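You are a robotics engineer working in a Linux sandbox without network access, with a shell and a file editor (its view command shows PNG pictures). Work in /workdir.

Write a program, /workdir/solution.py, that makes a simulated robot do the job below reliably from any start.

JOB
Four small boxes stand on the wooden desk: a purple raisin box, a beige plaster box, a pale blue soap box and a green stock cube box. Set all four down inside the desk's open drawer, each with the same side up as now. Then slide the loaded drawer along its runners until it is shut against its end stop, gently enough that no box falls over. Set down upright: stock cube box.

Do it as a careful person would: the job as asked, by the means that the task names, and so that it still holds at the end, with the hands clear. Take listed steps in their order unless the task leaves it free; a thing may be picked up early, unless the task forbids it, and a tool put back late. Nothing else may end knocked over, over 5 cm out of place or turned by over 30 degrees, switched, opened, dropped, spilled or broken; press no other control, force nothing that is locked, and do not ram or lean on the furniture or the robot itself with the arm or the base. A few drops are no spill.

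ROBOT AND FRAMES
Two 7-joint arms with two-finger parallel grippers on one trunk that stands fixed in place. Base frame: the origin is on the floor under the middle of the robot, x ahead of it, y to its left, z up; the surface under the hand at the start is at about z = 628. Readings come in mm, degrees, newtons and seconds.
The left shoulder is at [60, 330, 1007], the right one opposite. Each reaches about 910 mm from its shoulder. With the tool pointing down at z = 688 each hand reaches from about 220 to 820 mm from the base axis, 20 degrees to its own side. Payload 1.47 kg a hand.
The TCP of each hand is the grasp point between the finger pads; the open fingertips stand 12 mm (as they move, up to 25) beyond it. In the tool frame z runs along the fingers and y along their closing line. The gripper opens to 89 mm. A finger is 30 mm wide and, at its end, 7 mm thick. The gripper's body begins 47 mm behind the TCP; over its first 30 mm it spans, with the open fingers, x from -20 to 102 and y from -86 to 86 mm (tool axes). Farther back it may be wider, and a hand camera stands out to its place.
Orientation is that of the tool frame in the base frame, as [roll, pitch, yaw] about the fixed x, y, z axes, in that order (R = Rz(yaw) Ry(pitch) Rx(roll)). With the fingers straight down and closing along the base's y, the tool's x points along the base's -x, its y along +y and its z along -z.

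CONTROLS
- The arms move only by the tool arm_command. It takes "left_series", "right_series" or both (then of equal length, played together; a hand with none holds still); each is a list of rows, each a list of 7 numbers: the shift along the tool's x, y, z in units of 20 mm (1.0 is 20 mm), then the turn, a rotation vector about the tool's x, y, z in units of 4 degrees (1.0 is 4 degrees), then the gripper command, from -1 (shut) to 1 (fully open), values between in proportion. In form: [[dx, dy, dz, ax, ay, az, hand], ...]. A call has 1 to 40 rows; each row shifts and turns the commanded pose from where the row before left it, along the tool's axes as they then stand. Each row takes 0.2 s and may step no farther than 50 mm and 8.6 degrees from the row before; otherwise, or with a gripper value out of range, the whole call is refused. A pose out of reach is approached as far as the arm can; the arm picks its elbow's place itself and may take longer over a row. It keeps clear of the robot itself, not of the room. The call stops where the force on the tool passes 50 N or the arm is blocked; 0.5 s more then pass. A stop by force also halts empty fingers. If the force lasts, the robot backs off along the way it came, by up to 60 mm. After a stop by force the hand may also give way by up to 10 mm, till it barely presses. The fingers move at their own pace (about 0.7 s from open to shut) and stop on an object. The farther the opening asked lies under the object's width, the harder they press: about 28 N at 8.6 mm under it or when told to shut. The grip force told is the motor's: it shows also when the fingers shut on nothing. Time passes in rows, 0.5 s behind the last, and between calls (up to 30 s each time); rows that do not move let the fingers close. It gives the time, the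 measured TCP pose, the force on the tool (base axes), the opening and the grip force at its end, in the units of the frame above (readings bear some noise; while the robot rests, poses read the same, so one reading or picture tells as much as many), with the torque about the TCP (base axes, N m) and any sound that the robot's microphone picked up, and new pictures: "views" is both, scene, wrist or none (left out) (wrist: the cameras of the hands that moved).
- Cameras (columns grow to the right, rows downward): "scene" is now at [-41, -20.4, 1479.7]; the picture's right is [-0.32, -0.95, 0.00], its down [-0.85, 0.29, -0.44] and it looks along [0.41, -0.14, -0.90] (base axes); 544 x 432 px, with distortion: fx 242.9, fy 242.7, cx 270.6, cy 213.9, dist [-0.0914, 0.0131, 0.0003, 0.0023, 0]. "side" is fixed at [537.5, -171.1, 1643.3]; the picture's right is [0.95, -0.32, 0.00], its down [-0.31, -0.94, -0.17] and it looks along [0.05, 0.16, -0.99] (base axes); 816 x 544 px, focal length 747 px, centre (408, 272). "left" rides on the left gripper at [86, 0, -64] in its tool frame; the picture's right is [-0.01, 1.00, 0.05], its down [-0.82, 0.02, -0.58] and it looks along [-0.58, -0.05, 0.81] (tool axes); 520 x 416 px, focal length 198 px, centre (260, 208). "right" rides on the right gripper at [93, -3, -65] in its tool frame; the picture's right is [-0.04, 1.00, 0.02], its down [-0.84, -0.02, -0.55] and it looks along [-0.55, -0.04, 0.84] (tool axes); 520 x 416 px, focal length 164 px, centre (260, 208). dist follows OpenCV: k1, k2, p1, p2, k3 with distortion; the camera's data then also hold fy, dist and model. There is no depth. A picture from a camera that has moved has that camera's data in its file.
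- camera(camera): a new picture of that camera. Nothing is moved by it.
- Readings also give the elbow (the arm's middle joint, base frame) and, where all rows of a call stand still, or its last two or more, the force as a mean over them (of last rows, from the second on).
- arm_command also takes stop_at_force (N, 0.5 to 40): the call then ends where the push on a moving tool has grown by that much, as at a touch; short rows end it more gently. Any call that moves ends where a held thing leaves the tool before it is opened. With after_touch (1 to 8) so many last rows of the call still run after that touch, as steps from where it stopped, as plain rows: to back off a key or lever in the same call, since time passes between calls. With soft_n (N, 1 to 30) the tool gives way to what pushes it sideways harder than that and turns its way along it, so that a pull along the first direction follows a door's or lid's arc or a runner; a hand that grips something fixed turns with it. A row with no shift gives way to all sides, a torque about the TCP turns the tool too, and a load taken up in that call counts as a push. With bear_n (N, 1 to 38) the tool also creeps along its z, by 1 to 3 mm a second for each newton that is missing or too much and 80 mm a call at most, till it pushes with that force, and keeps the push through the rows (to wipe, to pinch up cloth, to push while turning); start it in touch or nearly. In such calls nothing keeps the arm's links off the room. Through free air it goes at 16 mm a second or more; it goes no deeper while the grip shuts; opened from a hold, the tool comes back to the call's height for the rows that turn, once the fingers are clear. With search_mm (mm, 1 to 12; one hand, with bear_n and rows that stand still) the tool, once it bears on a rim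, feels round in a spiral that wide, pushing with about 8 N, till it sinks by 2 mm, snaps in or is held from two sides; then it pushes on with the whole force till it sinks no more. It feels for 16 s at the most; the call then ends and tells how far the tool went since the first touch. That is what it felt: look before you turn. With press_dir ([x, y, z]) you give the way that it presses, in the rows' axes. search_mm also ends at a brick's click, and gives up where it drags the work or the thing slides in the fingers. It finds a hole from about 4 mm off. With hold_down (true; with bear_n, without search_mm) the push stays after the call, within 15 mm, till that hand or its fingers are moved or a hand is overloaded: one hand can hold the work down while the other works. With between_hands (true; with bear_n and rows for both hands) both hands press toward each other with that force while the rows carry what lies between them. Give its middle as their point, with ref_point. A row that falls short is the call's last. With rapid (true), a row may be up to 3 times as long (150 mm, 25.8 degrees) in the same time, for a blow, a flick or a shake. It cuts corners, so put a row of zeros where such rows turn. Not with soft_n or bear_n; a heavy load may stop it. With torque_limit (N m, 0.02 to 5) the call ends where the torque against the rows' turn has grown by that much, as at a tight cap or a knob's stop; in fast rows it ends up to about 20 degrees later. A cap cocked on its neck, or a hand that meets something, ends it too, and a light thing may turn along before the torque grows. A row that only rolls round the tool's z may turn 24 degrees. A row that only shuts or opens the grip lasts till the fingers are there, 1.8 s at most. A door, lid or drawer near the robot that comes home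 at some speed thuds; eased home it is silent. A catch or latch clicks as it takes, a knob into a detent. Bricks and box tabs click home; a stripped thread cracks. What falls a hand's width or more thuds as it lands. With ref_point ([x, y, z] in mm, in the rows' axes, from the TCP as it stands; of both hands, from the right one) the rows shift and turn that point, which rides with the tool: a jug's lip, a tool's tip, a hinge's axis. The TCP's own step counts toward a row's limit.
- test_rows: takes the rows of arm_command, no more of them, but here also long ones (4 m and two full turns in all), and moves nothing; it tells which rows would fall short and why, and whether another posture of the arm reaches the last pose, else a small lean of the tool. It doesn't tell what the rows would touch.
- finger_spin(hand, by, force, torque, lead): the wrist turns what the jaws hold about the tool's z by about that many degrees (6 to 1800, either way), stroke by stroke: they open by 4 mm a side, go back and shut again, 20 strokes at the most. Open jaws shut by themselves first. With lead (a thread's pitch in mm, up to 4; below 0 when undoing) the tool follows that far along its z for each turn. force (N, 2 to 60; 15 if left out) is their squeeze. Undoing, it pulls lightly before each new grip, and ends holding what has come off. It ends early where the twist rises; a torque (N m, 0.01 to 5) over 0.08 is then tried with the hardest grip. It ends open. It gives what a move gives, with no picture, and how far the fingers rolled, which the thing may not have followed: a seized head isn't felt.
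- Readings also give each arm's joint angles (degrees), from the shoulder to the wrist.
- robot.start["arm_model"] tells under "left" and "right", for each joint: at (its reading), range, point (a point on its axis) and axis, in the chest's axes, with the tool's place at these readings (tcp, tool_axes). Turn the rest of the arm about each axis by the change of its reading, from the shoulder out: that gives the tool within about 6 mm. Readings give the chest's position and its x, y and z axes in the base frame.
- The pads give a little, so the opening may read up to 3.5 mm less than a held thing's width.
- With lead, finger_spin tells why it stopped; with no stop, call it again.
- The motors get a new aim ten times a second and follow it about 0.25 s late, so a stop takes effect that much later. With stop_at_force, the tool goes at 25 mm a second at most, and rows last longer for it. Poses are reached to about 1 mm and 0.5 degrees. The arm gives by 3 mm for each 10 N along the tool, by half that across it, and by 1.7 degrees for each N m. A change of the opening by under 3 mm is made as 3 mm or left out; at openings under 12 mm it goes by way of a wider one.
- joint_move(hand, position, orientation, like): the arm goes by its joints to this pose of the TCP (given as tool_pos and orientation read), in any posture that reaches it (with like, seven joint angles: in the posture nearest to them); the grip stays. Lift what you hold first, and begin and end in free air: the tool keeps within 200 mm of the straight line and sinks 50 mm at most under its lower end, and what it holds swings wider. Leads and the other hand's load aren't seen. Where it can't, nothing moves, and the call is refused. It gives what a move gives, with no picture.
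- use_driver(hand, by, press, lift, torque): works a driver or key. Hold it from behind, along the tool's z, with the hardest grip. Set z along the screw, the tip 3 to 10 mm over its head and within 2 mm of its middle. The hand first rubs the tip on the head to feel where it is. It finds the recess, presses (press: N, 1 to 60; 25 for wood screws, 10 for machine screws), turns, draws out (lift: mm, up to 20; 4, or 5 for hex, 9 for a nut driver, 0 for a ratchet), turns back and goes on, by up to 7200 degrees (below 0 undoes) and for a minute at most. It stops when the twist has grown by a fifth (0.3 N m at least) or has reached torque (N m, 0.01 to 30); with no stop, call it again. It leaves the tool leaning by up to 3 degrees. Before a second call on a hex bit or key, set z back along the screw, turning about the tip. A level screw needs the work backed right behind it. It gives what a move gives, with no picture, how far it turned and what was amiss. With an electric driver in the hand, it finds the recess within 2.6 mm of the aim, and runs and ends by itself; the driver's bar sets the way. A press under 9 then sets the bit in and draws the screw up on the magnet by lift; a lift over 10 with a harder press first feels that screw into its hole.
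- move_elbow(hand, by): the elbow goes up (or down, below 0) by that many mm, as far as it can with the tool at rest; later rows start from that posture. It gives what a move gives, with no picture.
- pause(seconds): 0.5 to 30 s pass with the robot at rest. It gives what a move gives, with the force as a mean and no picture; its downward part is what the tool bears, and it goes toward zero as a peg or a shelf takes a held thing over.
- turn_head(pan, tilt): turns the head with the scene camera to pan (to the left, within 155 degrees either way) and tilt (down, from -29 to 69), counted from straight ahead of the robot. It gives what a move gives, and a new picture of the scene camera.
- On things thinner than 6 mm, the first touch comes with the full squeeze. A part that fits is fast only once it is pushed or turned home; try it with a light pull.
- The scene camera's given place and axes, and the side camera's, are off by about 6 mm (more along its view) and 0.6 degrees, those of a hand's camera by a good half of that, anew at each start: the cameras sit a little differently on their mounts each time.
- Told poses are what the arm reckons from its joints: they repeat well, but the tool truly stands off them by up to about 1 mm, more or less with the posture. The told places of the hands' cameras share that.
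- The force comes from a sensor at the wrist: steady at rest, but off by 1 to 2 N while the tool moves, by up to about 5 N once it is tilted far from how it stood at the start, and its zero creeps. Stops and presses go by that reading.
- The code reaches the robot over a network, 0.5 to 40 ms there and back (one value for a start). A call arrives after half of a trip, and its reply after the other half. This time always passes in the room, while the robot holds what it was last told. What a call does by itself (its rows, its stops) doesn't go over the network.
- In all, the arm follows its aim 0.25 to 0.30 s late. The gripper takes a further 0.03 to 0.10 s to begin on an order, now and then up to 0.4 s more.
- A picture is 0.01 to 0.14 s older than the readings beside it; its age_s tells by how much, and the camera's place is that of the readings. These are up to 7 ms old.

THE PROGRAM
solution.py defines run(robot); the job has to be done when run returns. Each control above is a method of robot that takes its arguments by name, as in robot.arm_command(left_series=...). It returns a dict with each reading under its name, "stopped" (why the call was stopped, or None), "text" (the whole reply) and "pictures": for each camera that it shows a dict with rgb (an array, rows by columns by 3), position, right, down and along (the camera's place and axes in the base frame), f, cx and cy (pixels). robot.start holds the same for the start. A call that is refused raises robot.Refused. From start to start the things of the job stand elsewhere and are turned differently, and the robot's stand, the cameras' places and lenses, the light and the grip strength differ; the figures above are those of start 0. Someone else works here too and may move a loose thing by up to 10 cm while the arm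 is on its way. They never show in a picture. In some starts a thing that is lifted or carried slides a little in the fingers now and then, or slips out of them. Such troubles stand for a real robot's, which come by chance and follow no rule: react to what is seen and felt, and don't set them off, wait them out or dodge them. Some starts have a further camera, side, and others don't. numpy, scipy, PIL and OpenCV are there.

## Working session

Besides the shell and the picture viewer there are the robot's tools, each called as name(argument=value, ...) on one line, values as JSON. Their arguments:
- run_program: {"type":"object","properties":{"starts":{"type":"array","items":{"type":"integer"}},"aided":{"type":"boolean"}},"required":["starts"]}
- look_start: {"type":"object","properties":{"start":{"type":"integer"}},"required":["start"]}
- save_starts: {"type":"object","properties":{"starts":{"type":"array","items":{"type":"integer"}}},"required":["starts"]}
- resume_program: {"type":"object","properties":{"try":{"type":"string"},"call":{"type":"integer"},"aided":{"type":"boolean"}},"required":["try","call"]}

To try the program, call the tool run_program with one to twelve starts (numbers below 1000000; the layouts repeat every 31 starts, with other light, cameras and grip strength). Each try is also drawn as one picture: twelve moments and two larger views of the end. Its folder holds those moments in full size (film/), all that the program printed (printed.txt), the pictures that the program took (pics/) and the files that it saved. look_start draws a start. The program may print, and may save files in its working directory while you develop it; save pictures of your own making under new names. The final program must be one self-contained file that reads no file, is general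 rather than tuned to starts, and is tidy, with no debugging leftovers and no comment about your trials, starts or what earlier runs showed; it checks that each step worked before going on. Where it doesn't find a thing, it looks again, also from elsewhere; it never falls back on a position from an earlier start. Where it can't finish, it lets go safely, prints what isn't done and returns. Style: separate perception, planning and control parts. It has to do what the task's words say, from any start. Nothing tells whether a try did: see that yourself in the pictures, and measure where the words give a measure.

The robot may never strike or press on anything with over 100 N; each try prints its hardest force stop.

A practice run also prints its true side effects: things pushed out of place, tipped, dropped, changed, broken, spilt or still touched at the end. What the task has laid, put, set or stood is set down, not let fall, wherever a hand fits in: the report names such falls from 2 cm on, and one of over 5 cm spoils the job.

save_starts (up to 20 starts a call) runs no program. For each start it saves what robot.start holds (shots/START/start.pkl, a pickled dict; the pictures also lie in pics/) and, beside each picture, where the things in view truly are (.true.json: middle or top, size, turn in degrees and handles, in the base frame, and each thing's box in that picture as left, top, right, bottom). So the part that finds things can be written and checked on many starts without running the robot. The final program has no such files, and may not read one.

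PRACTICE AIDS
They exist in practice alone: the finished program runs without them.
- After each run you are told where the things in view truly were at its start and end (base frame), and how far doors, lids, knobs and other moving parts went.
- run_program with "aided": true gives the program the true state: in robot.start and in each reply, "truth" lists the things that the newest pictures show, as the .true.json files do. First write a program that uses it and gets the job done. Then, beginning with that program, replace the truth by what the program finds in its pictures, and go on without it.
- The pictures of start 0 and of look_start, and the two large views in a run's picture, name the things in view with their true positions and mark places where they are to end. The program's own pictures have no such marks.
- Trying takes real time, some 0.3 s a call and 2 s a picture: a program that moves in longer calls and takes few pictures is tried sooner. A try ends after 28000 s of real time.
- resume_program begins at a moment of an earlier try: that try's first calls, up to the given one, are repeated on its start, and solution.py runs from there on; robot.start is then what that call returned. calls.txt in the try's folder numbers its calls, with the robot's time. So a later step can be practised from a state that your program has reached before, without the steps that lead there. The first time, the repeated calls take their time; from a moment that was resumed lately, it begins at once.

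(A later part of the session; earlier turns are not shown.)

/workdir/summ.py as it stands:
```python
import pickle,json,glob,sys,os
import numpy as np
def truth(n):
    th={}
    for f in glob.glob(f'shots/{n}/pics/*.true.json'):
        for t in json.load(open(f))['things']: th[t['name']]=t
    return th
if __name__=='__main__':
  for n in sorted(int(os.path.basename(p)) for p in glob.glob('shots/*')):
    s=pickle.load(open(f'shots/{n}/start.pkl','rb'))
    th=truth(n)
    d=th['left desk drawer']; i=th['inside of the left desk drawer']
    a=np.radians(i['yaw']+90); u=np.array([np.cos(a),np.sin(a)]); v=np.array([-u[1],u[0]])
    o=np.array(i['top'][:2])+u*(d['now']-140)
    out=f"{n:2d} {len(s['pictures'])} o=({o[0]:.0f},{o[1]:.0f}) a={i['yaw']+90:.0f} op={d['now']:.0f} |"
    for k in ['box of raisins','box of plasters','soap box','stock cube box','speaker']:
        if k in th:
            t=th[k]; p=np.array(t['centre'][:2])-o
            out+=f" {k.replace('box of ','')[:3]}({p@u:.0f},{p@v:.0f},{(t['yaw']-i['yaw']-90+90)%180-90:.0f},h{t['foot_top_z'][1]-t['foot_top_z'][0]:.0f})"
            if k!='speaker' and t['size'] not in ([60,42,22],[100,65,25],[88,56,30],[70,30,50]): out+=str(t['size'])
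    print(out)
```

```bash
cd /workdir && cat src/e_control.py aided_job.py dev.py truthlib.py
```

```text
# ======================================================================================
# Control
# ======================================================================================

class Trouble(Exception):
    """A step did not go as planned."""


class Body:
    """The robot's readings and motions, in poses, postures and views."""

    MOST_ROWS = 38

    def __init__(self, robot):
        self.robot, self.reading = robot, dict(robot.start)
        chest = make_pose(self.reading["chest position"], np.array(self.reading["chest axes"]).T)
        self.arms, self.asked_gap = {}, {}
        for hand in HANDS:
            lens = inverse(self.tool(hand)) @ camera_pose(robot.start["pictures"][hand])
            self.arms[hand] = Arm(robot.start["arm_model"][hand], chest, lens)
            self.asked_gap[hand] = self.gap(hand)

    def _call(self, control, **arguments):
        """Runs a control and gives the reason why it was stopped, if any."""
        try:
            reply = getattr(self.robot, control)(**arguments)
        except self.robot.Refused as refusal:
            raise Trouble(f"{control} was refused: {refusal}") from refusal
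        self.reading.update(reply)
        return reply["stopped"]

    def tool(self, hand):
        rotation = Rotation.from_euler("xyz", self.reading[f"{hand}_orientation"], degrees=True)
        return make_pose(self.reading[f"{hand}_tool_pos"], rotation.as_matrix())

    def posture(self, hand):
        return np.radians(self.reading[f"{hand}_joint angles"])

    def gap(self, hand):
        return self.reading[f"{hand}_finger_gap"]

    def force(self, hand):
        return np.array(self.reading[f"{hand}_force"])

    def holds(self, hand):
        """Whether something keeps the fingers from the opening that they were asked for."""
        return (self.gap(hand) > self.asked_gap[hand] + 2.5
                and self.reading[f"{hand}_grip_force"] > 6)

    def view(self, camera, picture):
        balls = []
        for hand, arm in self.arms.items():
            balls += [np.column_stack(arm.link_balls(self.posture(hand))),
                      np.column_stack(carried(self.tool(hand), arm.hand_balls(self.gap(hand)))),
                      [(*(arm.shoulder - drop * Z), 60) for drop in (70, 140, 210)]]
        mount = (self.tool(camera), self.gap(camera)) if camera in HANDS else ()
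        return View(camera, picture, np.vstack(balls), *mount)

    def look(self, camera):
        """A picture taken once the robot has come to rest."""
        self.rest()
        self._call("camera", camera=camera)
        return self.view(camera, self.reading["pictures"][camera])

    def look_around(self, pan_degrees, tilt_degrees):
        self._call("turn_head", pan=pan_degrees, tilt=tilt_degrees)
        return self.look("scene")

    def rest(self):
        self._call("pause", seconds=0.5)

    def swing(self, hand, q):
        """Goes to a posture by the joints."""
        tool = self.arms[hand].tool(q)
        angles = Rotation.from_matrix(tool[:3, :3]).as_euler("xyz", degrees=True)
        return self._call("joint_move", hand=hand, position=tool[:3, 3].tolist(),
                          orientation=angles.tolist(), like=np.degrees(q).tolist())

    def slide(self, hand, goal, speed=100.0, **limits):
        """Goes straight to a pose, at `speed` mm a second."""
        start = self.tool(hand)
        way = inverse(start) @ goal
        length = max(norm(way[:3, 3]), 200 * norm(rotation_vector(way[:3, :3])))
        poses = between(start, goal, int(length / (0.2 * speed)) + 1)
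        steps = inverse(np.concatenate([start[None], poses[:-1]])) @ poses
        rows = np.c_[steps[:, :3, 3] / 20, rotation_vector(steps[:, :3, :3]) / (4 * DEG)]
        for part in np.array_split(rows, len(rows) // self.MOST_ROWS + 1):
            stopped = self._play(hand, part, **limits)
            if stopped:
                return stopped
        return None

    def set_gap(self, hand, gap):
        self.asked_gap[hand] = float(np.clip(gap, 0, FULL_GAP))
        return self._play(hand, np.zeros((2, 6)))

    def _play(self, hand, rows, **limits):
        grip = min(2 * self.asked_gap[hand] / FULL_GAP - 1, 1.0)
        series = [row + [grip] for row in rows.tolist()]
        return self._call("arm_command", **{f"{hand}_series": series}, **limits)

import pickle,time
exec(open('/workdir/truthlib.py').read())
class TScene:
    def __init__(self): self.th={}; self.clutter=None; self.boxes={}
    def take(self,truth):
        for t in (truth['things'] if isinstance(truth,dict) else truth): self.th[t['name']]=t
        if 'left desk drawer' in self.th:
            if not hasattr(self,'desk'): self.desk=true_desk(self.th)
            self.desk.opening=self.th['left desk drawer']['now']
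        self.boxes={k:true_box(self.th,k) for k in TN if TN[k] in self.th}
def run(robot):
    B=Body(robot); sc=TScene(); sc.take(robot.start['truth']); P=Planner(B.arms,sc); log=[]
    for c,p in robot.start['pictures'].items(): log.append(('start',c,p,{k:v for k,v in B.reading.items() if k!='pictures'},dict(sc.th)))
    v0={h:B.view(h,robot.start['pictures'][h]) for h in HANDS}
    LF=open('say.txt','w')
    def say(*a): print(f"[{B.reading['t']:.0f}]",*a,file=LF,flush=True)
    def look(h,tag):
        v=B.look(h); sc.take(B.reading['truth'])
        log.append((tag,h,B.reading['pictures'][h],{k:v for k,v in B.reading.items() if k!='pictures'},dict(sc.th)))
    def go(h,q,balls=None,without=None):
        P.idle={k:B.posture(k) for k in HANDS}
        b=B.arms[h].hand_balls(B.gap(h))
        if balls is not None: b=np.vstack([b,balls])
        if P.room(h,B.posture(h)[None],b,P.everything(h,without))[0]<-5: say('stuck',h); return False
        path=P.path(h,B.posture(h),q,b,P.everything(h,without))
        if path is None: say('no path'); return False
        for w in path:
            t0=B.reading['t']; q0=B.posture(h)
            s=B.swing(h,w)
            e=np.degrees(np.abs(B.posture(h)-w).max())
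            if s or e>2: say('swing',s,round(e,1),np.degrees(w).round(),round(B.reading['t']-t0,1),np.degrees(np.abs(w-q0).max()).round())
            if s: raise Trouble(s)
        return True
    def park(h):
        P.idle={k:B.posture(k) for k in HANDS}
        for q in P.rest_postures(h,B.posture(h)):
            if np.abs(q-B.posture(h)).max()<.05 or go(h,q): return True
    def view(h,eye,xs,ys,z,tag):
        P.idle={k:B.posture(k) for k in HANDS}
        tg=sc.desk.to_base(np.array(grid(np.linspace(*xs,6),np.linspace(*ys,6),[z])).T)
        for q in P.viewpoints(h,B.posture(h),v0[h],sc.desk.to_base(eye),tg)[:3]:
            if go(h,q): look(h,tag); return
    try:
        c=sc.desk.to_base([60,100,0]); h=min(HANDS,key=lambda k:norm(B.arms[k].shoulder-c))
        if P.room(h,B.posture(h)[None],B.arms[h].hand_balls(89),Obstacles(sc.desk.keep_out()))[0]<0: h=other(h)
        hands=[h]+([other(h)] if park(other(h)) else [])
        view(h,(50,150,340),(-200,330),(-100,300),0,'sv')
        view(h,(-120,30,300),(-300,50),(-230,230),-40,'sv')
        view(h,(270,170,300),(0,350),(-100,290),0,'sv')
        sc.clutter=true_clutter(sc.th,sc.desk)
        for it in range(8):
            stored=[b for b in sc.boxes.values() if sc.desk.holds(b)]; waiting=[b for b in sc.boxes.values() if not sc.desk.holds(b)]
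            if not waiting: break
            P.idle={k:B.posture(k) for k in HANDS}
            r=P.rest_postures(h,B.posture(h))
            if len(r): P.idle[h]=r[0]
            order=P.pick_order(waiting,stored,hands,h)
            if not order: say('no grasp'); break
            g=order[0][0]; places=P.arrange(order); nm=g.box.name
            say('plan',nm,g.hand,'cost %.1f tilt %.0f room %.1f gap %.0f'%(g.reach.cost,np.degrees(np.arccos(-g.reach.tool[2,2].clip(-1,1))),g.room,g.gap))
            if g.hand!=h: park(h); h=g.hand
            try:
                if not go(h,g.reach.posture): break
                look(h,'hover '+nm)
                if norm(sc.boxes[nm].pose[:3,3]-g.box.pose[:3,3])>3: say('MOVED',sc.boxes[nm].pose[:3,3]-g.box.pose[:3,3]); continue
                B.asked_gap[h]=g.gap; s=B.slide(h,g.reach.above); B.rest()
                s=B.slide(h,g.reach.tool,25,stop_at_force=6); say('down',s,(B.tool(h)-g.reach.tool)[:3,3].round(1),B.force(h))
                B.set_gap(h,g.width-9); say('grip',B.gap(h),g.width,B.reading[h+'_grip_force'],B.force(h),(B.tool(h)-g.reach.tool)[:3,3].round(1))
                s=B.slide(h,g.reach.above,60) or B.slide(h,g.reach.standoff,60); say('lift',s,B.gap(h),B.force(h))
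                look(h,'held '+nm); say(sc.th[TN[nm]])
                if not B.holds(h): raise Trouble('lost')
                for p in places[:3]:
                    if go(h,p.reach.posture,P.load_balls(g),nm): break
                else: say('cannot carry'); break
                look(h,'held2 '+nm); say(sc.th[TN[nm]],(B.tool(h)@g.hold)[:3,3].round(1))
                B.slide(h,p.reach.above)
                s=B.slide(h,shift(z=10)@p.reach.tool,25,stop_at_force=5) or B.slide(h,shift(z=-6)@p.reach.tool,7,stop_at_force=3)
                say('set',s,(B.tool(h)-p.reach.tool)[:3,3].round(1),B.force(h))
                B.set_gap(h,release_gap(g.width))
                s=B.slide(h,p.reach.above,70) or B.slide(h,p.reach.standoff); B.set_gap(h,FULL_GAP)
                look(h,'placed '+nm); say('placed',s,(sc.boxes[nm].pose-p.box.pose)[:3,3].round(1),sc.th[TN[nm]]['tilt'])
            except Trouble as e:
                say('TROUBLE',e); B.set_gap(h,FULL_GAP); look(h,'trouble'); view(h,(50,150,340),(-200,330),(-100,300),0,'sv2'); say(sc.th[TN[nm]])
        view(h,(-120,30,260),(-300,50),(-230,230),-40,'check')
        for it in range(3):
            P.idle={k:B.posture(k) for k in HANDS}
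            r=P.rest_postures(h,B.posture(h))
            if len(r): P.idle[h]=r[0]
            for until in (0,90):
                ss=sorted([s for k in hands for s in P.strokes(k,B.posture(k),until)],key=lambda s:s.cost+(s.hand!=h))
                if ss: break
            s=ss[0]; say('stroke',s.hand,until,round(s.cost,1),s.touch[:3,2].round(2),s.touch[:3,3].round())
            if s.hand!=h: park(h); h=s.hand
            B.set_gap(h,0)
            if not go(h,s.posture): break
            st=B.slide(h,s.tool(sc.desk,sc.desk.opening-5),20); say(st,B.force(h))
            st=B.slide(h,s.tool(sc.desk,max(until,20)),40); say(st,B.force(h),sc.desk.local(B.tool(h)[:3,3])-s.touch[:3,3])
            if until==0:
                for k in range(20):
                    st=B._play(h,np.tile(np.r_[B.tool(h)[:3,:3].T@sc.desk.frame[:3,0]/20,0,0,0],(2,1))); f=B.force(h)@sc.desk.frame[:3,:3]
                    say('end',st,f.round(1),(sc.desk.local(B.tool(h)[:3,3])-s.touch[:3,3]).round(1),'heard' in B.reading['text'])
                    if f[0]<-28 or st: break
            sc.desk.opening=until
            B.slide(h,s.tool(sc.desk,until+40),40)
            view(h,(-220,30,160),(-120,50),(-230,230),-40,'shut'); say('opening',sc.desk.opening)
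            if sc.desk.opening<1: break
    finally:
        pickle.dump(log,open('log.pkl','wb'))
import pickle,time,glob,json,sys,os
for f in sorted(glob.glob('/workdir/src/[a-f]_*.py')): exec(compile(open(f).read(),f,'exec'))
from summ import truth
np.set_printoptions(precision=1,suppress=True,linewidth=200)
exec(open('/workdir/truthlib.py').read())
def start(n): return pickle.load(open(f'/workdir/shots/{n}/start.pkl','rb'))
TN={"raisin box":'box of raisins',"plaster box":'box of plasters',"soap box":'soap box',"stock cube box":'stock cube box'}
def true_desk(th):
    d=th['left desk drawer']; i=th['inside of the left desk drawer']
    h=np.array(d['handles'][0]); v=np.array(i['top'])-h
    a=.5*(np.radians(i['yaw']+90)+np.arctan2(v[1],v[0])); u=np.array([np.cos(a),np.sin(a),0])
    o=np.array(i['top'])+u*(d['now']-200)+[0,0,108]
    return Desk(level_pose(*o,a),d['now'])
def true_box(th,name):
    t=th[TN[name]]
    return Box(level_pose(*t['centre'],t['yaw']*DEG),np.array(t['size'])/2,name)
def true_speaker(th,desk):
    if 'speaker' in th:
        t=th['speaker']; h=t['foot_top_z'][1]-t['foot_top_z'][0]
        return Block(level_pose(*t['centre'],t['yaw']*DEG),np.array([55,65,95.] if h>150 else [55,95,65.]))
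    return Block(desk.frame@level_pose(145,-88,95,-82*DEG),np.array([55,65,95.]))
def true_clutter(th,desk):
    sp=true_speaker(th,desk); fr=desk.frame@shift(0,-200,0)
    x,y=np.meshgrid(np.arange(0,500,2.),np.arange(0,480,2.),indexing='ij')
    return Clutter(fr,2.,sp.distance(apply(fr,np.stack([x,y,0*x+60],-1).reshape(-1,3))).reshape(x.shape))
```

```bash
cd /workdir && cat runs/005_start3/say.txt | cut -c1-260 | head -90
```

```text
[17] plan raisin box right cost 0.0 tilt 0 room 16.0 gap 74
[24] swing None 2.2 [ -13.   21.   -0.  112.    0.   47. -127.] 6.9 169.0
[30] down None [0.5 0.2 0.1] [-0.3  0.4  0.4]
[31] grip 41.3 42.0 27.2 [-0.6  0.  -0.2] [ 0.5 -0.2  0.1]
[33] lift None 41.3 [-0.5  0.2 -0.4]
[34] {'name': 'box of raisins', 'centre': [578.0, -453.0, 819.0], 'size': [60.0, 42.0, 22.0], 'yaw': 114.0, 'tilt': 0, 'foot_top_z': [808.0, 831.0]}
[40] {'name': 'box of raisins', 'centre': [401.0, -572.0, 745.0], 'size': [60.0, 42.0, 22.0], 'yaw': -85.0, 'tilt': 0, 'foot_top_z': [734.0, 756.0]} [ 400.8 -572.6  745.1]
[48] set stopped in row 10 (right hand): the force on the tool changed by as much as was asked; the commanded pose now lies on the row's line, as far along as the tool got [ 0.4 -0.4  0.2] [-0.2  0.1  0.7]
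[54] placed None [ 0.4 -0.1  0. ] 0
[54] plan soap box right cost 0.0 tilt 0 room 16.0 gap 88
[64] down None [ 0.2  0.  -1. ] [-0.6 -0.3  0.1]
[66] grip 55.9 56.0 23.1 [-0.4 -0.1  0. ] [ 0.1  0.1 -0.8]
[68] lift None 55.9 [-0.7  0.2 -1.3]
[69] {'name': 'soap box', 'centre': [570.0, -608.0, 833.0], 'size': [88.0, 56.0, 30.0], 'yaw': 57.0, 'tilt': 0, 'foot_top_z': [817.0, 848.0]}
[74] {'name': 'soap box', 'centre': [418.0, -702.0, 750.0], 'size': [88.0, 56.0, 30.0], 'yaw': 50.0, 'tilt': 0, 'foot_top_z': [734.0, 765.0]} [ 418.3 -701.8  748.6]
[81] set stopped in row 12 (right hand): the force on the tool changed by as much as was asked; the commanded pose now lies on the row's line, as far along as the tool got [ 0.7 -1.  -0.7] [-0.5  0.2 -0.2]
[87] placed None [ 0.6 -0.7  0. ] 0
[87] plan stock cube box right cost 0.0 tilt 0 room 16.0 gap 62
[102] down None [1.2 1.2 0.9] [-0.2 -0.1  0.2]
[104] grip 26.5 30.0 17.1 [-0.3  0.1  0.2] [1.2 1.2 1. ]
[106] lift None 26.5 [-0.4  0.3 -0.9]
[107] {'name': 'stock cube box', 'centre': [733.0, -448.0, 861.0], 'size': [70.0, 30.0, 50.0], 'yaw': -117.0, 'tilt': 0, 'foot_top_z': [836.0, 886.0]}
[113] swing None 2.3 [-54.  36.  -0.  99.   0.  45. 121.] 2.0 30.0
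[114] {'name': 'stock cube box', 'centre': [402.0, -808.0, 758.0], 'size': [70.0, 30.0, 50.0], 'yaw': -175.0, 'tilt': 0, 'foot_top_z': [733.0, 783.0]} [ 404.3 -808.   759. ]
[122] set stopped in row 10 (right hand): the force on the tool changed by as much as was asked; the commanded pose now lies on the row's line, as far along as the tool got [ 0.1 -0.5  1.1] [-0.1 -0.3  0.2]
[128] placed None [-1.4 -0.3  0. ] 0
[128] plan plaster box right cost 0.2 tilt 14 room 11.9 gap 89
[141] down None [0.5 0.6 0.4] [-0.7 -0.1  0. ]
[143] grip 61.6 65.0 16.3 [-2.1  0.4  2.5] [0.5 0.5 1.1]
[146] lift None 61.6 [-0.4  0.4 -0.4]
[147] {'name': 'box of plasters', 'centre': [764.0, -592.0, 823.0], 'size': [100.0, 65.0, 25.0], 'yaw': -38.0, 'tilt': 0, 'foot_top_z': [811.0, 836.0]}
[154] swing None 2.9 [-60.  26.   4.  74. -10.  33. -99.] 1.9 52.0
[158] {'name': 'box of plasters', 'centre': [400.0, -808.0, 747.0], 'size': [100.0, 65.0, 25.0], 'yaw': 5.0, 'tilt': 0, 'foot_top_z': [734.0, 759.0]} [ 399.1 -808.5  747.1]
[162] set stopped in row 12 (right hand): the force on the tool changed by as much as was asked; the commanded pose now lies on the row's line, as far along as the tool got [-0.1 -0.5 46.3] [-0.5  0.1  0. ]
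[168] placed None [ 0.7 -0.6 49.5] 0
[168] plan plaster box right cost 0.0 tilt 0 room 11.9 gap 89
[179] down None [-0.1 -0.6 -1.1] [-0.7  0.   0.1]
[181] grip 61.6 65.0 16.1 [-0.6  0.   0.2] [-0.1 -0.7 -0.8]
[183] lift None 61.6 [-0.3  0.2 -0.4]
[184] {'name': 'box of plasters', 'centre': [400.0, -809.0, 768.0], 'size': [100.0, 65.0, 25.0], 'yaw': 5.0, 'tilt': 1, 'foot_top_z': [754.0, 781.0]}
[187] {'name': 'box of plasters', 'centre': [401.0, -582.0, 748.0], 'size': [100.0, 65.0, 25.0], 'yaw': 95.0, 'tilt': 1, 'foot_top_z': [735.0, 761.0]} [ 401.2 -582.4  746.3]
[192] set stopped in row 17 (right hand): the force on the tool changed by as much as was asked; the commanded pose now lies on the row's line, as far along as the tool got [ 0.4 -0.2 20. ] [-0.6  0.2  0.6]
[198] placed None [ 0.8  0.4 21.5] 0
[198] plan plaster box right cost 0.0 tilt 0 room 11.9 gap 89
[209] down None [-0.1  0.1  0.9] [-0.9 -0.2  0. ]
[211] grip 61.6 65.0 16.4 [-0.8 -0.1  0. ] [-0.2  0.5  0.4]
[213] lift None 61.6 [-0.2  0.1 -0.2]
[214] {'name': 'box of plasters', 'centre': [402.0, -583.0, 738.0], 'size': [100.0, 65.0, 25.0], 'yaw': 95.0, 'tilt': 0, 'foot_top_z': [725.0, 751.0]}
[218] swing None 2.1 [-35.  13.   0. 141.   0.  26.  49.] 4.2 180.0
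[219] {'name': 'box of plasters', 'centre': [396.0, -567.0, 746.0], 'size': [100.0, 65.0, 25.0], 'yaw': -84.0, 'tilt': 0, 'foot_top_z': [733.0, 759.0]} [ 395.8 -568.7  746. ]
[224] set stopped in row 17 (right hand): the force on the tool changed by as much as was asked; the commanded pose now lies on the row's line, as far along as the tool got [ 0.9  0.1 21.7] [-0.9  0.3  1.4]
[230] placed None [ 1.   1.3 21.5] 0
[230] plan plaster box right cost 0.0 tilt 0 room 11.9 gap 89
[241] down None [-0.2  0.3 -1.5] [ 0.  -0.2 -0.1]
[242] grip 61.6 65.0 15.9 [-0.4  0.1  0.5] [-0.4  0.4 -0.5]
[245] lift None 61.6 [-0.3 -0.3 -0.3]
[246] {'name': 'box of plasters', 'centre': [397.0, -567.0, 739.0], 'size': [100.0, 65.0, 25.0], 'yaw': -85.0, 'tilt': 0, 'foot_top_z': [727.0, 752.0]}
[248] {'name': 'box of plasters', 'centre': [401.0, -579.0, 748.0], 'size': [100.0, 65.0, 25.0], 'yaw': -85.0, 'tilt': 0, 'foot_top_z': [735.0, 760.0]} [ 400.9 -579.2  746.6]
[252] set stopped in row 17 (right hand): the force on the tool changed by as much as was asked; the commanded pose now lies on the row's line, as far along as the tool got [-0.2  0.2 20.7] [-0.1 -0.1 -0.2]
[258] placed None [ 0.3 -0.1 21.5] 0
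[258] plan plaster box right cost 0.1 tilt 7 room 11.9 gap 89
[260] swing None 2.5 [ -29.   15.   -6.  143.  -12.   19. -119.] 1.6 12.0
[266] down None [-0.   0.8  0.4] [-0.1  0.2  0.5]
[268] grip 61.6 65.0 16.0 [0.  0.1 0.8] [0.1 0.8 0.6]
[270] lift None 61.6 [-0.5 -0.1 -0.4]
[271] {'name': 'box of plasters', 'centre': [401.0, -580.0, 738.0], 'size': [100.0, 65.0, 25.0], 'yaw': -85.0, 'tilt': 0, 'foot_top_z': [725.0, 751.0]}
[273] {'name': 'box of plasters', 'centre': [400.0, -588.0, 747.0], 'size': [100.0, 65.0, 25.0], 'yaw': -85.0, 'tilt': 0, 'foot_top_z': [734.0, 759.0]} [ 400.1 -587.2  746.2]
[278] set stopped in row 17 (right hand): the force on the tool changed by as much as was asked; the commanded pose now lies on the row's line, as far along as the tool got [ 0.3  0.2 21.4] [-0.1  0.1  0.2]
[283] placed None [ 0.2 -0.5 21.5] 0
[285] swing None 5.7 [-58. -11.   1. 138.   7.  44. -62.] 1.9 59.0
[286] stroke right 0 1.6 [ 0.79  0.   -0.62] [ -6.  58. -65.]
[290] swing None 2.7 [-102.   35.   17.  139.   79.   43.   11.] 2.2 73.0
[292] None [-9.5  1.4  2.2]
[298] None [-9.6  1.1  3. ] [-19.89757792   0.72195345  -0.47845564]
[299] end None [-9.7  2.4  3.1] [-18.4   1.   -0.4] False
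[300] end None [-9.5  2.8  3.5] [-16.6   0.9  -0.4] False
[301] end None [-9.4  2.5  3.2] [-13.8   0.8  -0.3] False
[302] end None [-9.6  2.3  2.8] [-11.9   0.9  -0.7] False
[303] end None [-9.2  2.2  3.2] [-10.4   0.9  -0.4] False
[304] end None [-9.2  2.6  3.1] [-8.3  1.  -0.4] False
[304] end None [-10.5   2.7   3.3] [-6.7  0.8 -0.3] True
[305] end None [-12.8   3.1   4.3] [-6.6  0.8 -0.3] False
[306] end None [-16.2   4.    6.1] [-6.6  0.8 -0.3] False
[307] end None [-19.9   4.8   7.6] [-6.6  0.8 -0.3] False
[308] end None [-22.5   5.9   8.9] [-6.6  0.8 -0.3] False
[309] end None [-25.8   6.3   9.8] [-6.7  0.5 -1. ] False
[310] end None [-27.8   5.8   9. ] [-6.6  0.1 -1.5] False
[311] end None [-31.3   6.3  10.4] [-6.6 -0.1 -1.6] False
[314] swing None 2.4 [-60.  14.  14. 138.  66.  22.  53.] 1.7 45.0
[316] opening -0.0
```

```bash
cd /workdir && for n in 8 13 14 17 24 25; do echo == $n; grep -E "end |stroke|MOVED|TROUBLE|stuck|no path|opening" runs/005_start$n/say.txt | cut -c1-140; done
```

```text
== 8
[0] stuck left
[0] stuck left
[138] TROUBLE joint_move was refused: it found no way there; nothing moved
[181] stroke right 0 1.7 [ 0.79  0.   -0.62] [ -6. -58. -65.]
[194] end None [-11.3   6.9   2.2] [-15.9  -1.8  -0.8] False
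[196] end None [-11.3   6.9   2.3] [-14.6  -1.6  -0.8] False
[196] end None [-11.2   6.1   2.4] [-12.   -1.5  -1. ] False
[197] end None [-11.    6.6   2.4] [-10.2  -1.9  -1.1] False
[198] end None [-11.1   6.5   2.7] [-7.3 -1.8 -0.9] False
[199] end None [-11.    6.4   2.8] [-6.2 -1.8 -0.9] False
[200] end None [-14.1   7.5   3.9] [-6.2 -1.8 -0.9] False
[201] end None [-19.7  11.7   5.9] [-6.2 -1.9 -0.9] False
[202] end None [-23.6  13.3   7. ] [-6.2 -1.9 -0.8] False
[203] end None [-25.7  11.7   5.8] [-6.1 -3.5 -1.8] False
[204] end None [-26.5  10.6   5.3] [-6.  -5.2 -2.4] False
[205] end None [-29.8  11.    5.5] [-6.  -5.7 -2.7] False
[209] opening -0.0
== 13
[170] stroke left 0 2.9 [ 0.67  0.   -0.74] [ -5. 173. -88.]
[188] end None [-7.2  0.9  0.8] [-19.5   0.5  -1. ] False
[189] end None [-7.   0.6  1.2] [-17.2   0.8  -0.6] False
[190] end None [-6.7  0.9  2. ] [-15.1   0.4  -0.9] False
[191] end None [-6.4  0.9  1.7] [-12.8   0.5  -0.7] False
[192] end None [-6.6  0.8  1.8] [-10.8   0.6  -0.8] False
[193] end None [-7.1  1.1  2. ] [-9.2  0.4 -1.1] False
[194] end None [-6.7  1.   1.8] [-6.4  0.3 -0.9] True
[195] end None [-10.    1.6   3.8] [-5.8  0.6 -0.9] False
[196] end None [-12.3   1.8   4.9] [-5.8  0.6 -0.9] False
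[197] end None [-16.5   2.3   7.2] [-5.8  0.6 -0.8] False
[198] end None [-19.8   3.3   8.6] [-5.8  0.6 -0.8] False
[199] end None [-23.4   3.4  10.4] [-5.7  0.6 -0.8] False
[200] end None [-27.6   4.   13. ] [-5.7  0.6 -0.7] False
[201] end None [-31.4   5.   14.5] [-5.7  0.5 -0.8] False
[212] opening -0.0
== 14
[34] TROUBLE lost
[188] stroke left 0 1.9 [ 0.79  0.   -0.62] [ -6.  58. -65.]
[203] end None [-7.6 -0.1 -1.1] [-17.9  -1.1  -0.5] False
[204] end None [-7.4  0.2 -1. ] [-15.8  -1.2  -0.6] False
[205] end None [-7.6 -0.5 -0.1] [-15.1  -1.2  -0.6] False
[206] end None [-7.2  0.2 -0.5] [-12.1  -1.3  -0.6] False
[207] end None [-7.2 -0.4 -0.7] [-9.4 -1.2 -0.3] False
[208] end None [-7.5 -1.2  0.1] [-8.6 -1.  -0.6] False
[209] end None [-7.1 -0.3 -0.8] [-5.8 -1.4 -0.4] True
[210] end None [-8.9  0.4  0.3] [-5.4 -1.4 -0.4] False
[210] end None [-12.1   2.    0.3] [-5.3 -1.5 -0.4] False
[212] end None [-15.8   6.2   2.2] [-5.4 -1.5 -0.4] False
[212] end None [-18.9   8.3   3.2] [-5.4 -1.5 -0.3] False
[213] end None [-22.1  10.1   4.1] [-5.3 -1.6 -0.3] False
[214] end None [-24.    9.    3.3] [-5.6 -1.9 -0.5] False
[215] end None [-25.6   9.4   3.6] [-5.5 -2.8 -0.9] False
[216] end None [-27.5   9.9   4.1] [-5.5 -3.2 -1.1] False
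[217] end None [-30.5  10.5   3.6] [-5.4 -3.8 -1.1] False
[219] stuck left
[219] stuck left
[219] stuck left
[219] opening 0
== 17
[158] stroke left 0 2.0 [ 0.79  0.   -0.62] [ -6. -52. -65.]
[175] end None [-12.9   0.3   2.1] [-18.6   0.6  -0.1] False
[176] end None [-12.7   0.    2. ] [-16.1   0.6  -0.3] False
[177] end None [-12.8   0.1   2.3] [-14.7   0.8   0. ] False
[178] end None [-13.1   0.1   2.7] [-13.5   0.6  -0.1] False
[179] end None [-13.1   0.2   3. ] [-10.9   0.8  -0.1] False
[180] end None [-13.1   0.2   3.1] [-8.4  0.5  0. ] False
[181] end None [-12.9   0.1   3.1] [-6.7  0.7  0. ] False
[182] end None [-15.5   0.6   4.2] [-5.7  0.6 -0.2] False
[183] end None [-17.1   1.4   4.9] [-5.7  0.6 -0.2] False
[184] end None [-20.3   1.5   6.2] [-5.6  0.7 -0.2] False
[185] end None [-23.6   2.9   7.6] [-5.6  0.7 -0.2] False
[186] end None [-26.9   4.1   9.2] [-5.6  0.7 -0.1] False
[187] end None [-29.9   4.2  10.2] [-5.5  0.7 -0.3] False
[188] stuck left
[188] stuck left
[188] stuck left
[188] opening 0
== 24
[177] stroke right 90 1.8 [ 0.21  0.   -0.98] [  2.  52. -50.]
[201] opening 86.8
[201] stroke right 0 2.2 [ 0.71 -0.33 -0.62] [ -5.  62. -92.]
[210] end None [-12.2  -3.1   4.1] [-17.7  -0.1  -0.2] False
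[211] end None [-12.4  -2.8   4.6] [-16.5  -0.6  -0.4] False
[212] end None [-12.2  -3.    4.8] [-13.8  -0.4  -0.2] False
[213] end None [-12.3  -2.6   4.5] [-12.7  -0.4  -0.5] False
[214] end None [-12.4  -2.8   4.5] [-10.7  -0.4  -0.4] False
[215] end None [-12.4  -3.    4.6] [-8.3 -0.4 -0.3] False
[216] end None [-12.6  -3.2   4.6] [-6.  -0.4 -0.4] False
[217] end None [-14.1  -3.3   5.2] [-5.6 -0.4 -0.4] False
[218] end None [-19.1  -4.7   7.8] [-5.6 -0.3 -0.4] False
[219] end None [-21.7  -4.4   7.4] [-5.6 -0.3 -0.4] False
[220] end None [-26.   -5.6   9.3] [-5.5 -0.3 -0.4] False
[221] end None [-30.5  -6.6  11.5] [-5.5 -0.2 -0.4] False
[226] opening -0.0
== 25
[163] stroke left 0 2.8 [ 0.67  0.   -0.74] [ -5. 173. -88.]
[180] end None [-11.2  -3.    0.4] [-20.7   0.5   1.7] False
[180] end None [-11.2  -3.5   0.5] [-18.6   0.5   1.8] False
[182] end None [-11.   -2.8   0.3] [-16.7   0.5   1.7] False
[182] end None [-10.9  -2.5   0.3] [-14.8   0.6   1.9] False
[184] end None [-10.8  -2.2   0.4] [-12.6   0.5   1.8] False
[184] end None [-10.9  -2.5   0.6] [-11.    0.6   1.9] False
[185] end None [-11.2  -2.9   0.5] [-8.2  0.4  1.9] False
[186] end None [-11.3  -2.8   0.3] [-6.9  0.3  1.8] False
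[187] end None [-11.   -2.6   0.1] [-4.6  0.4  2. ] False
[188] end None [-12.2  -2.2   0.1] [-4.5  0.5  2.1] False
[189] end None [-14.2  -1.6   0.1] [-4.5  0.5  2.1] False
[190] end None [-16.7   0.2   0.1] [-4.5  0.5  2.1] False
[191] end None [-18.3  -0.    0.1] [-4.4  0.6  2.2] False
[192] end None [-20.7   1.6   1. ] [-4.4  0.6  2.2] False
[193] end None [-22.5   1.3   1.1] [-4.4  0.6  2.3] False
[194] end None [-24.4   1.    1. ] [-4.4  0.7  2.3] False
[195] end None [-26.7   2.8   1.8] [-4.4  0.7  2.4] False
[196] end None [-28.3   2.1   1.7] [-4.4  0.7  2.4] False
[198] stuck left
[198] stuck left
[198] stuck left
[198] opening 0
```

```bash
cd /workdir && head -22 runs/005_start14/say.txt | cut -c1-220; echo; grep -B8 -A8 TROUBLE runs/005_start8/say.txt | cut -c1-200; echo; cat runs/005_start19/say.txt | cut -c1-160 | grep -v "^.*{'name"; grep -h MOVED runs/00[45]_*/say.txt; ls runs/005_start14 runs/005_start14/pics | head -40
```

```text
[5] swing None 2.3 [  68.  -21.  -49.  117.  -18.   65. -124.] 1.3 24.0
[18] plan raisin box left cost 0.0 tilt 0 room 16.0 gap 74
[30] down stopped in row 13 (left hand): the force on the tool changed by as much as was asked; the commanded pose now lies on the row's line, as far along as the tool got [ 0.1  0.1 11.4] [-0.3  0.2  0.9]
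[31] grip 34.5 42.0 1.3 [-1.   0.8  6.7] [ 1.4  0.3 16.5]
[34] lift None 33.5 [-0.2  0.3  0.3]
[34] {'name': 'box of raisins', 'centre': [698.0, 211.0, 751.0], 'size': [60.0, 42.0, 22.0], 'yaw': 26.0, 'tilt': 0, 'foot_top_z': [740.0, 762.0]}
[34] TROUBLE lost
[41] {'name': 'box of raisins', 'centre': [698.0, 211.0, 751.0], 'size': [60.0, 42.0, 22.0], 'yaw': 26.0, 'tilt': 0, 'foot_top_z': [740.0, 762.0]}
[41] plan raisin box left cost 0.0 tilt 0 room 16.0 gap 74
[53] down None [ 0.1  0.  -0.4] [-0.3  0.   0.1]
[54] grip 41.2 42.0 27.1 [-0.1 -0.1  0. ] [ 0.3  0.2 -0.3]
[57] lift None 41.2 [-0.3  0.4 -0.5]
[58] {'name': 'box of raisins', 'centre': [698.0, 212.0, 813.0], 'size': [60.0, 42.0, 22.0], 'yaw': 26.0, 'tilt': 1, 'foot_top_z': [802.0, 824.0]}
[62] {'name': 'box of raisins', 'centre': [609.0, 14.0, 738.0], 'size': [60.0, 42.0, 22.0], 'yaw': -138.0, 'tilt': 0, 'foot_top_z': [727.0, 749.0]} [608.8  13.2 738.1]
[70] set stopped in row 11 (left hand): the force on the tool changed by as much as was asked; the commanded pose now lies on the row's line, as far along as the tool got [ 0.6 -0.2 -0.2] [-0.6  0.4  0.4]
[76] placed None [1.1 1.  0. ] 0
[76] plan stock cube box left cost 0.2 tilt 14 room 16.0 gap 62
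[89] down None [-0.2  0.   0.5] [-0.3 -0.1 -0.2]
[90] grip 27.9 30.0 21.4 [-0.5  0.1  0.2] [-0.1 -0.2  0.9]
[93] lift None 27.9 [-0.2  0.2 -0.5]
[94] {'name': 'stock cube box', 'centre': [798.0, 168.0, 854.0], 'size': [70.0, 30.0, 50.0], 'yaw': 13.0, 'tilt': 0, 'foot_top_z': [829.0, 879.0]}
[98] {'name': 'stock cube box', 'centre': [650.0, 57.0, 757.0], 'size': [70.0, 30.0, 50.0], 'yaw': 42.0, 'tilt': 0, 'foot_top_z': [731.0, 782.0]} [650.5  56.2 757.8]

[108] {'name': 'stock cube box', 'centre': [766.0, -349.0, 759.0], 'size': [70.0, 30.0, 50.0], 'yaw': 127.0, 'tilt': 0, 'foot_top_z': [734.0, 784.0]} [ 765.8 -349.1  759.7]
[116] set stopped in row 10 (right hand): the force on the tool changed by as much as was asked; the commanded pose now lies on the row's line, as far along as the tool got [0.7 0.9 1.5] [-1.8 -0.7  1
[122] placed None [0.7 0.3 0. ] 0
[122] plan raisin box right cost 6.9 tilt 37 room 12.9 gap 89
[133] down None [ 0.5  1.  -0. ] [-1.6  0.4  0.5]
[135] grip 60.3 60.0 23.1 [-1.4  0.8  1. ] [0.2 1.1 0.1]
[137] lift None 60.3 [-1.5  0.7 -0.4]
[138] {'name': 'box of raisins', 'centre': [751.0, 150.0, 821.0], 'size': [60.0, 42.0, 22.0], 'yaw': 87.0, 'tilt': 1, 'foot_top_z': [810.0, 833.0]}
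[138] TROUBLE joint_move was refused: it found no way there; nothing moved
[144] {'name': 'box of raisins', 'centre': [749.0, 162.0, 759.0], 'size': [60.0, 42.0, 22.0], 'yaw': 73.0, 'tilt': 0, 'foot_top_z': [748.0, 770.0]}
[144] plan raisin box right cost 10.0 tilt 37 room 11.3 gap 74
[153] down None [-0.1  0.4 -0.2] [-0.9  1.2  0.4]
[155] grip 43.2 42.0 23.5 [-0.4  0.6  2. ] [0.2 1.  0.1]
[158] lift None 43.2 [-0.8  1.  -0.3]
[159] {'name': 'box of raisins', 'centre': [749.0, 162.0, 820.0], 'size': [60.0, 42.0, 22.0], 'yaw': 66.0, 'tilt': 1, 'foot_top_z': [809.0, 832.0]}
[160] swing None 3.4 [  9.  53.  11.  43.   6.  51. -32.] 1.4 21.0
[164] {'name': 'box of raisins', 'centre': [838.0, -345.0, 748.0], 'size': [60.0, 42.0, 22.0], 'yaw': 25.0, 'tilt': 7, 'foot_top_z': [734.0, 762.0]} [ 838.5 -346.   750.5]

[9] swing None 2.5 [ 18.   5.   5. 113.  14.  49. -61.] 1.9 58.0
[12] swing None 12.4 [ 37.  -4.   2. 125.  -8.  58.  26.] 2.5 87.0
[15] swing None 3.1 [ 57. -12.  -4. 137. -30.  67. 113.] 2.5 88.0
[17] swing None 3.3 [ 44.  14.  -2. 102. -23.  68.  76.] 1.5 37.0
[20] plan raisin box right cost 0.0 tilt 0 room 16.0 gap 74
[34] down None [-0.3 -0.1 -0.8] [-0.2 -0.1  0.4]
[36] grip 41.3 42.0 18.3 [-0.1 -0.5  0.8] [-0.4 -0.1 -0.8]
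[38] lift None 41.3 [-0.1 -0.1 -0.6]
[49] set stopped in row 10 (right hand): the force on the tool changed by as much as was asked; the commanded pose now lies on the row's line, as far along as t
[55] placed None [-0.2  0.5  0. ] 0
[55] plan stock cube box right cost 0.0 tilt 0 room 16.0 gap 62
[68] down None [0.4 0.5 0.1] [ 0.  -0.2  0.1]
[69] grip 28.2 30.0 15.8 [ 0.2 -0.3  0.5] [ 0.1 -0.3  0.6]
[72] lift None 28.2 [-0.3 -0.6 -0.4]
[85] set stopped in row 10 (right hand): the force on the tool changed by as much as was asked; the commanded pose now lies on the row's line, as far along as t
[91] placed None [-0.5  0.7  0. ] 0
[91] plan soap box right cost 0.4 tilt 14 room 8.4 gap 88
[96] swing None 2.4 [  24.   11.   -4.  131.  -11.   25. -146.] 5.3 190.0
[103] down None [0.3 0.1 0.4] [-0.1 -0.2  0.6]
[104] grip 56.0 56.0 19.7 [-0.5 -0.3  0.2] [0.3 0.5 0.2]
[107] lift None 56.0 [-0.3 -0.1 -0.5]
[118] set stopped in row 9 (right hand): the force on the tool changed by as much as was asked; the commanded pose now lies on the row's line, as far along as t
[125] placed None [0.6 0.2 0. ] 0
[125] plan plaster box left cost 0.2 tilt 14 room 11.9 gap 89
[133] swing None 6.0 [ -6.   8.   1.  96.   2.  70. -61.] 1.4 24.0
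[134] swing None 2.7 [  8.  33.   2.  76.   4.  62. -47.] 1.4 24.0
[142] down None [ 0.8 -0.5 -0.4] [-0.7 -0.5 -0.1]
[144] grip 63.7 65.0 17.8 [-0.6 -0.4  0.1] [ 0.3 -0.5 -0.3]
[146] lift None 63.7 [-0.8 -0.7 -0.7]
[153] swing None 2.4 [ 56.  50.   5.  84.   7.  35. -41.] 2.0 26.0
[161] set stopped in row 6 (left hand): the force on the tool changed by as much as was asked; the commanded pose now lies on the row's line, as far along as th
[167] placed None [ 1.3 -0.8  0.5] 0
[60] MOVED [ 27. -56.   0.]
runs/005_start14:
calls.txt
film
film.png
log.pkl
pics
printed.txt
say.txt
solution.py

runs/005_start14/pics:
000_left.json
000_left.png
000_right.json
000_right.png
000_scene.json
000_scene.png
000_side.json
000_side.png
008_left.json
008_left.png
012_left.json
012_left.png
017_left.json
017_left.png
021_left.json
021_left.png
030_left.json
030_left.png
034_left.json
034_left.png
038_left.json
038_left.png
042_left.json
042_left.png
051_left.json
051_left.png
055_left.json
055_left.png
066_left.json
```

```bash
cd /workdir && cat mont.py summ.py tplan.py && python3 - <<'E'
import pickle,numpy as np,cv2
L=pickle.load(open('runs/005_start14/log.pkl','rb'))
print([(l[0],l[1]) for l in L])
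ims=[]
for l in L[:12]:
    im=np.asarray(l[2]['rgb'],np.uint8)[...,::-1].copy()
    im=cv2.resize(im,(520,416)); cv2.putText(im,l[0]+' '+l[1],(5,15),0,.5,(0,255,255),1); ims.append(im)
cv2.imwrite('v/m.png',np.vstack([np.hstack(ims[i:i+4]) for i in (0,4,8)]))
E
```

```text
import sys,cv2,numpy as np
def mont(ims,cols,w=None):
    w=w or max(i.shape[1] for i in ims)
    ims=[cv2.resize(i,(w,int(i.shape[0]*w/i.shape[1])),interpolation=cv2.INTER_AREA if w<i.shape[1] else cv2.INTER_CUBIC) for i in ims]
    h=max(i.shape[0] for i in ims)
    rows=(len(ims)+cols-1)//cols
    o=np.zeros((rows*h,cols*w,3),np.uint8)
    for k,i in enumerate(ims): o[k//cols*h:k//cols*h+i.shape[0],k%cols*w:k%cols*w+w]=i
    return o
if __name__=='__main__':
    out,cols,w=sys.argv[1],int(sys.argv[2]),int(sys.argv[3])
    ims=[]
    for f in sys.argv[4:]:
        i=cv2.imread(f); cv2.putText(i,'/'.join(f.split('/')[-3:]).replace('/pics',''),(3,16),0,0.55,(0,255,255),2); ims.append(i)
    cv2.imwrite(out,mont(ims,cols,w))
import pickle,json,glob,sys,os
import numpy as np
def truth(n):
    th={}
    for f in glob.glob(f'shots/{n}/pics/*.true.json'):
        for t in json.load(open(f))['things']: th[t['name']]=t
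    return th
if __name__=='__main__':
  for n in sorted(int(os.path.basename(p)) for p in glob.glob('shots/*')):
    s=pickle.load(open(f'shots/{n}/start.pkl','rb'))
    th=truth(n)
    d=th['left desk drawer']; i=th['inside of the left desk drawer']
    a=np.radians(i['yaw']+90); u=np.array([np.cos(a),np.sin(a)]); v=np.array([-u[1],u[0]])
    o=np.array(i['top'][:2])+u*(d['now']-140)
    out=f"{n:2d} {len(s['pictures'])} o=({o[0]:.0f},{o[1]:.0f}) a={i['yaw']+90:.0f} op={d['now']:.0f} |"
    for k in ['box of raisins','box of plasters','soap box','stock cube box','speaker']:
        if k in th:
            t=th[k]; p=np.array(t['centre'][:2])-o
            out+=f" {k.replace('box of ','')[:3]}({p@u:.0f},{p@v:.0f},{(t['yaw']-i['yaw']-90+90)%180-90:.0f},h{t['foot_top_z'][1]-t['foot_top_z'][0]:.0f})"
            if k!='speaker' and t['size'] not in ([60,42,22],[100,65,25],[88,56,30],[70,30,50]): out+=str(t['size'])
    print(out)
from dev import *
from types import SimpleNamespace as NS
def mk(n):
    st=start(n); th=truth(n)
    chest=make_pose(st['chest position'],np.array(st['chest axes']).T); arms={}
    for h in HANDS:
        T=make_pose(st[h+'_tool_pos'],Rotation.from_euler('xyz',st[h+'_orientation'],degrees=True).as_matrix()); p=st['pictures'][h]
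        arms[h]=Arm(st['arm_model'][h],chest,inverse(T)@make_pose(p['position'],np.c_[p['right'],p['down'],p['along']]))
    desk=true_desk(th)
    sc=NS(desk=desk,boxes={k:true_box(th,k) for k in TN},clutter=true_clutter(th,desk))
    P=Planner(arms,sc); P.idle={h:arms[h].rest for h in HANDS}
    return P,sc,arms
if __name__=='__main__':
  for n in (map(int,sys.argv[1:]) if sys.argv[1:] else range(31)):
    P,sc,arms=mk(n); t0=time.time(); hands=[]
    for h in HANDS:
        for q in P.rest_postures(h,P.idle[h]):
            if P.room(h,P.idle[h][None],arms[h].hand_balls(89),P.everything(h))[0]>0 and P.path(h,P.idle[h],q,arms[h].hand_balls(89),P.everything(h)): P.idle[h]=q; hands.append(h); break
    t1=time.time()
    order=P.pick_order(sc.boxes.values(),[],hands,None); t2=time.time()
    pl=P.arrange(order); t3=time.time()
    o=f"{n:2d} {''.join(h[0] for h in hands)} t={t1-t0:.1f},{t2-t1:.1f},{t3-t2:.1f} "
    for g,p in order: o+=f"| {g.box.name[:3]} {g.hand[0]} c{g.reach.cost:.1f} t{np.degrees(np.arccos(-g.reach.tool[2,2].clip(-1,1))):.0f} r{g.room:.0f} n{len(p)} "
    for h in hands:
        s=P.strokes(h,P.idle[h],0); o+=f" {h[0]}{len(s)}"+(f"/{s[0].cost:.1f}" if s else '')
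    print(o,'MISSING' if len(order)<4 else '',f'{time.time()-t3:.1f}')
[('start', 'scene'), ('start', 'right'), ('start', 'left'), ('start', 'side'), ('sv', 'left'), ('sv', 'left'), ('sv', 'left'), ('hover raisin box', 'left'), ('held raisin box', 'left'), ('trouble', 'left'), ('sv2', 'left'), ('hover raisin box', 'left'), ('held raisin box', 'left'), ('held2 raisin box', 'left'), ('placed raisin box', 'left'), ('hover stock cube box', 'left'), ('held stock cube box', 'left'), ('held2 stock cube box', 'left'), ('placed stock cube box', 'left'), ('hover soap box', 'left'), ('held soap box', 'left'), ('held2 soap box', 'left'), ('placed soap box', 'left'), ('hover plaster box', 'left'), ('held plaster box', 'left'), ('held2 plaster box', 'left'), ('placed plaster box', 'left'), ('check', 'left')]
```

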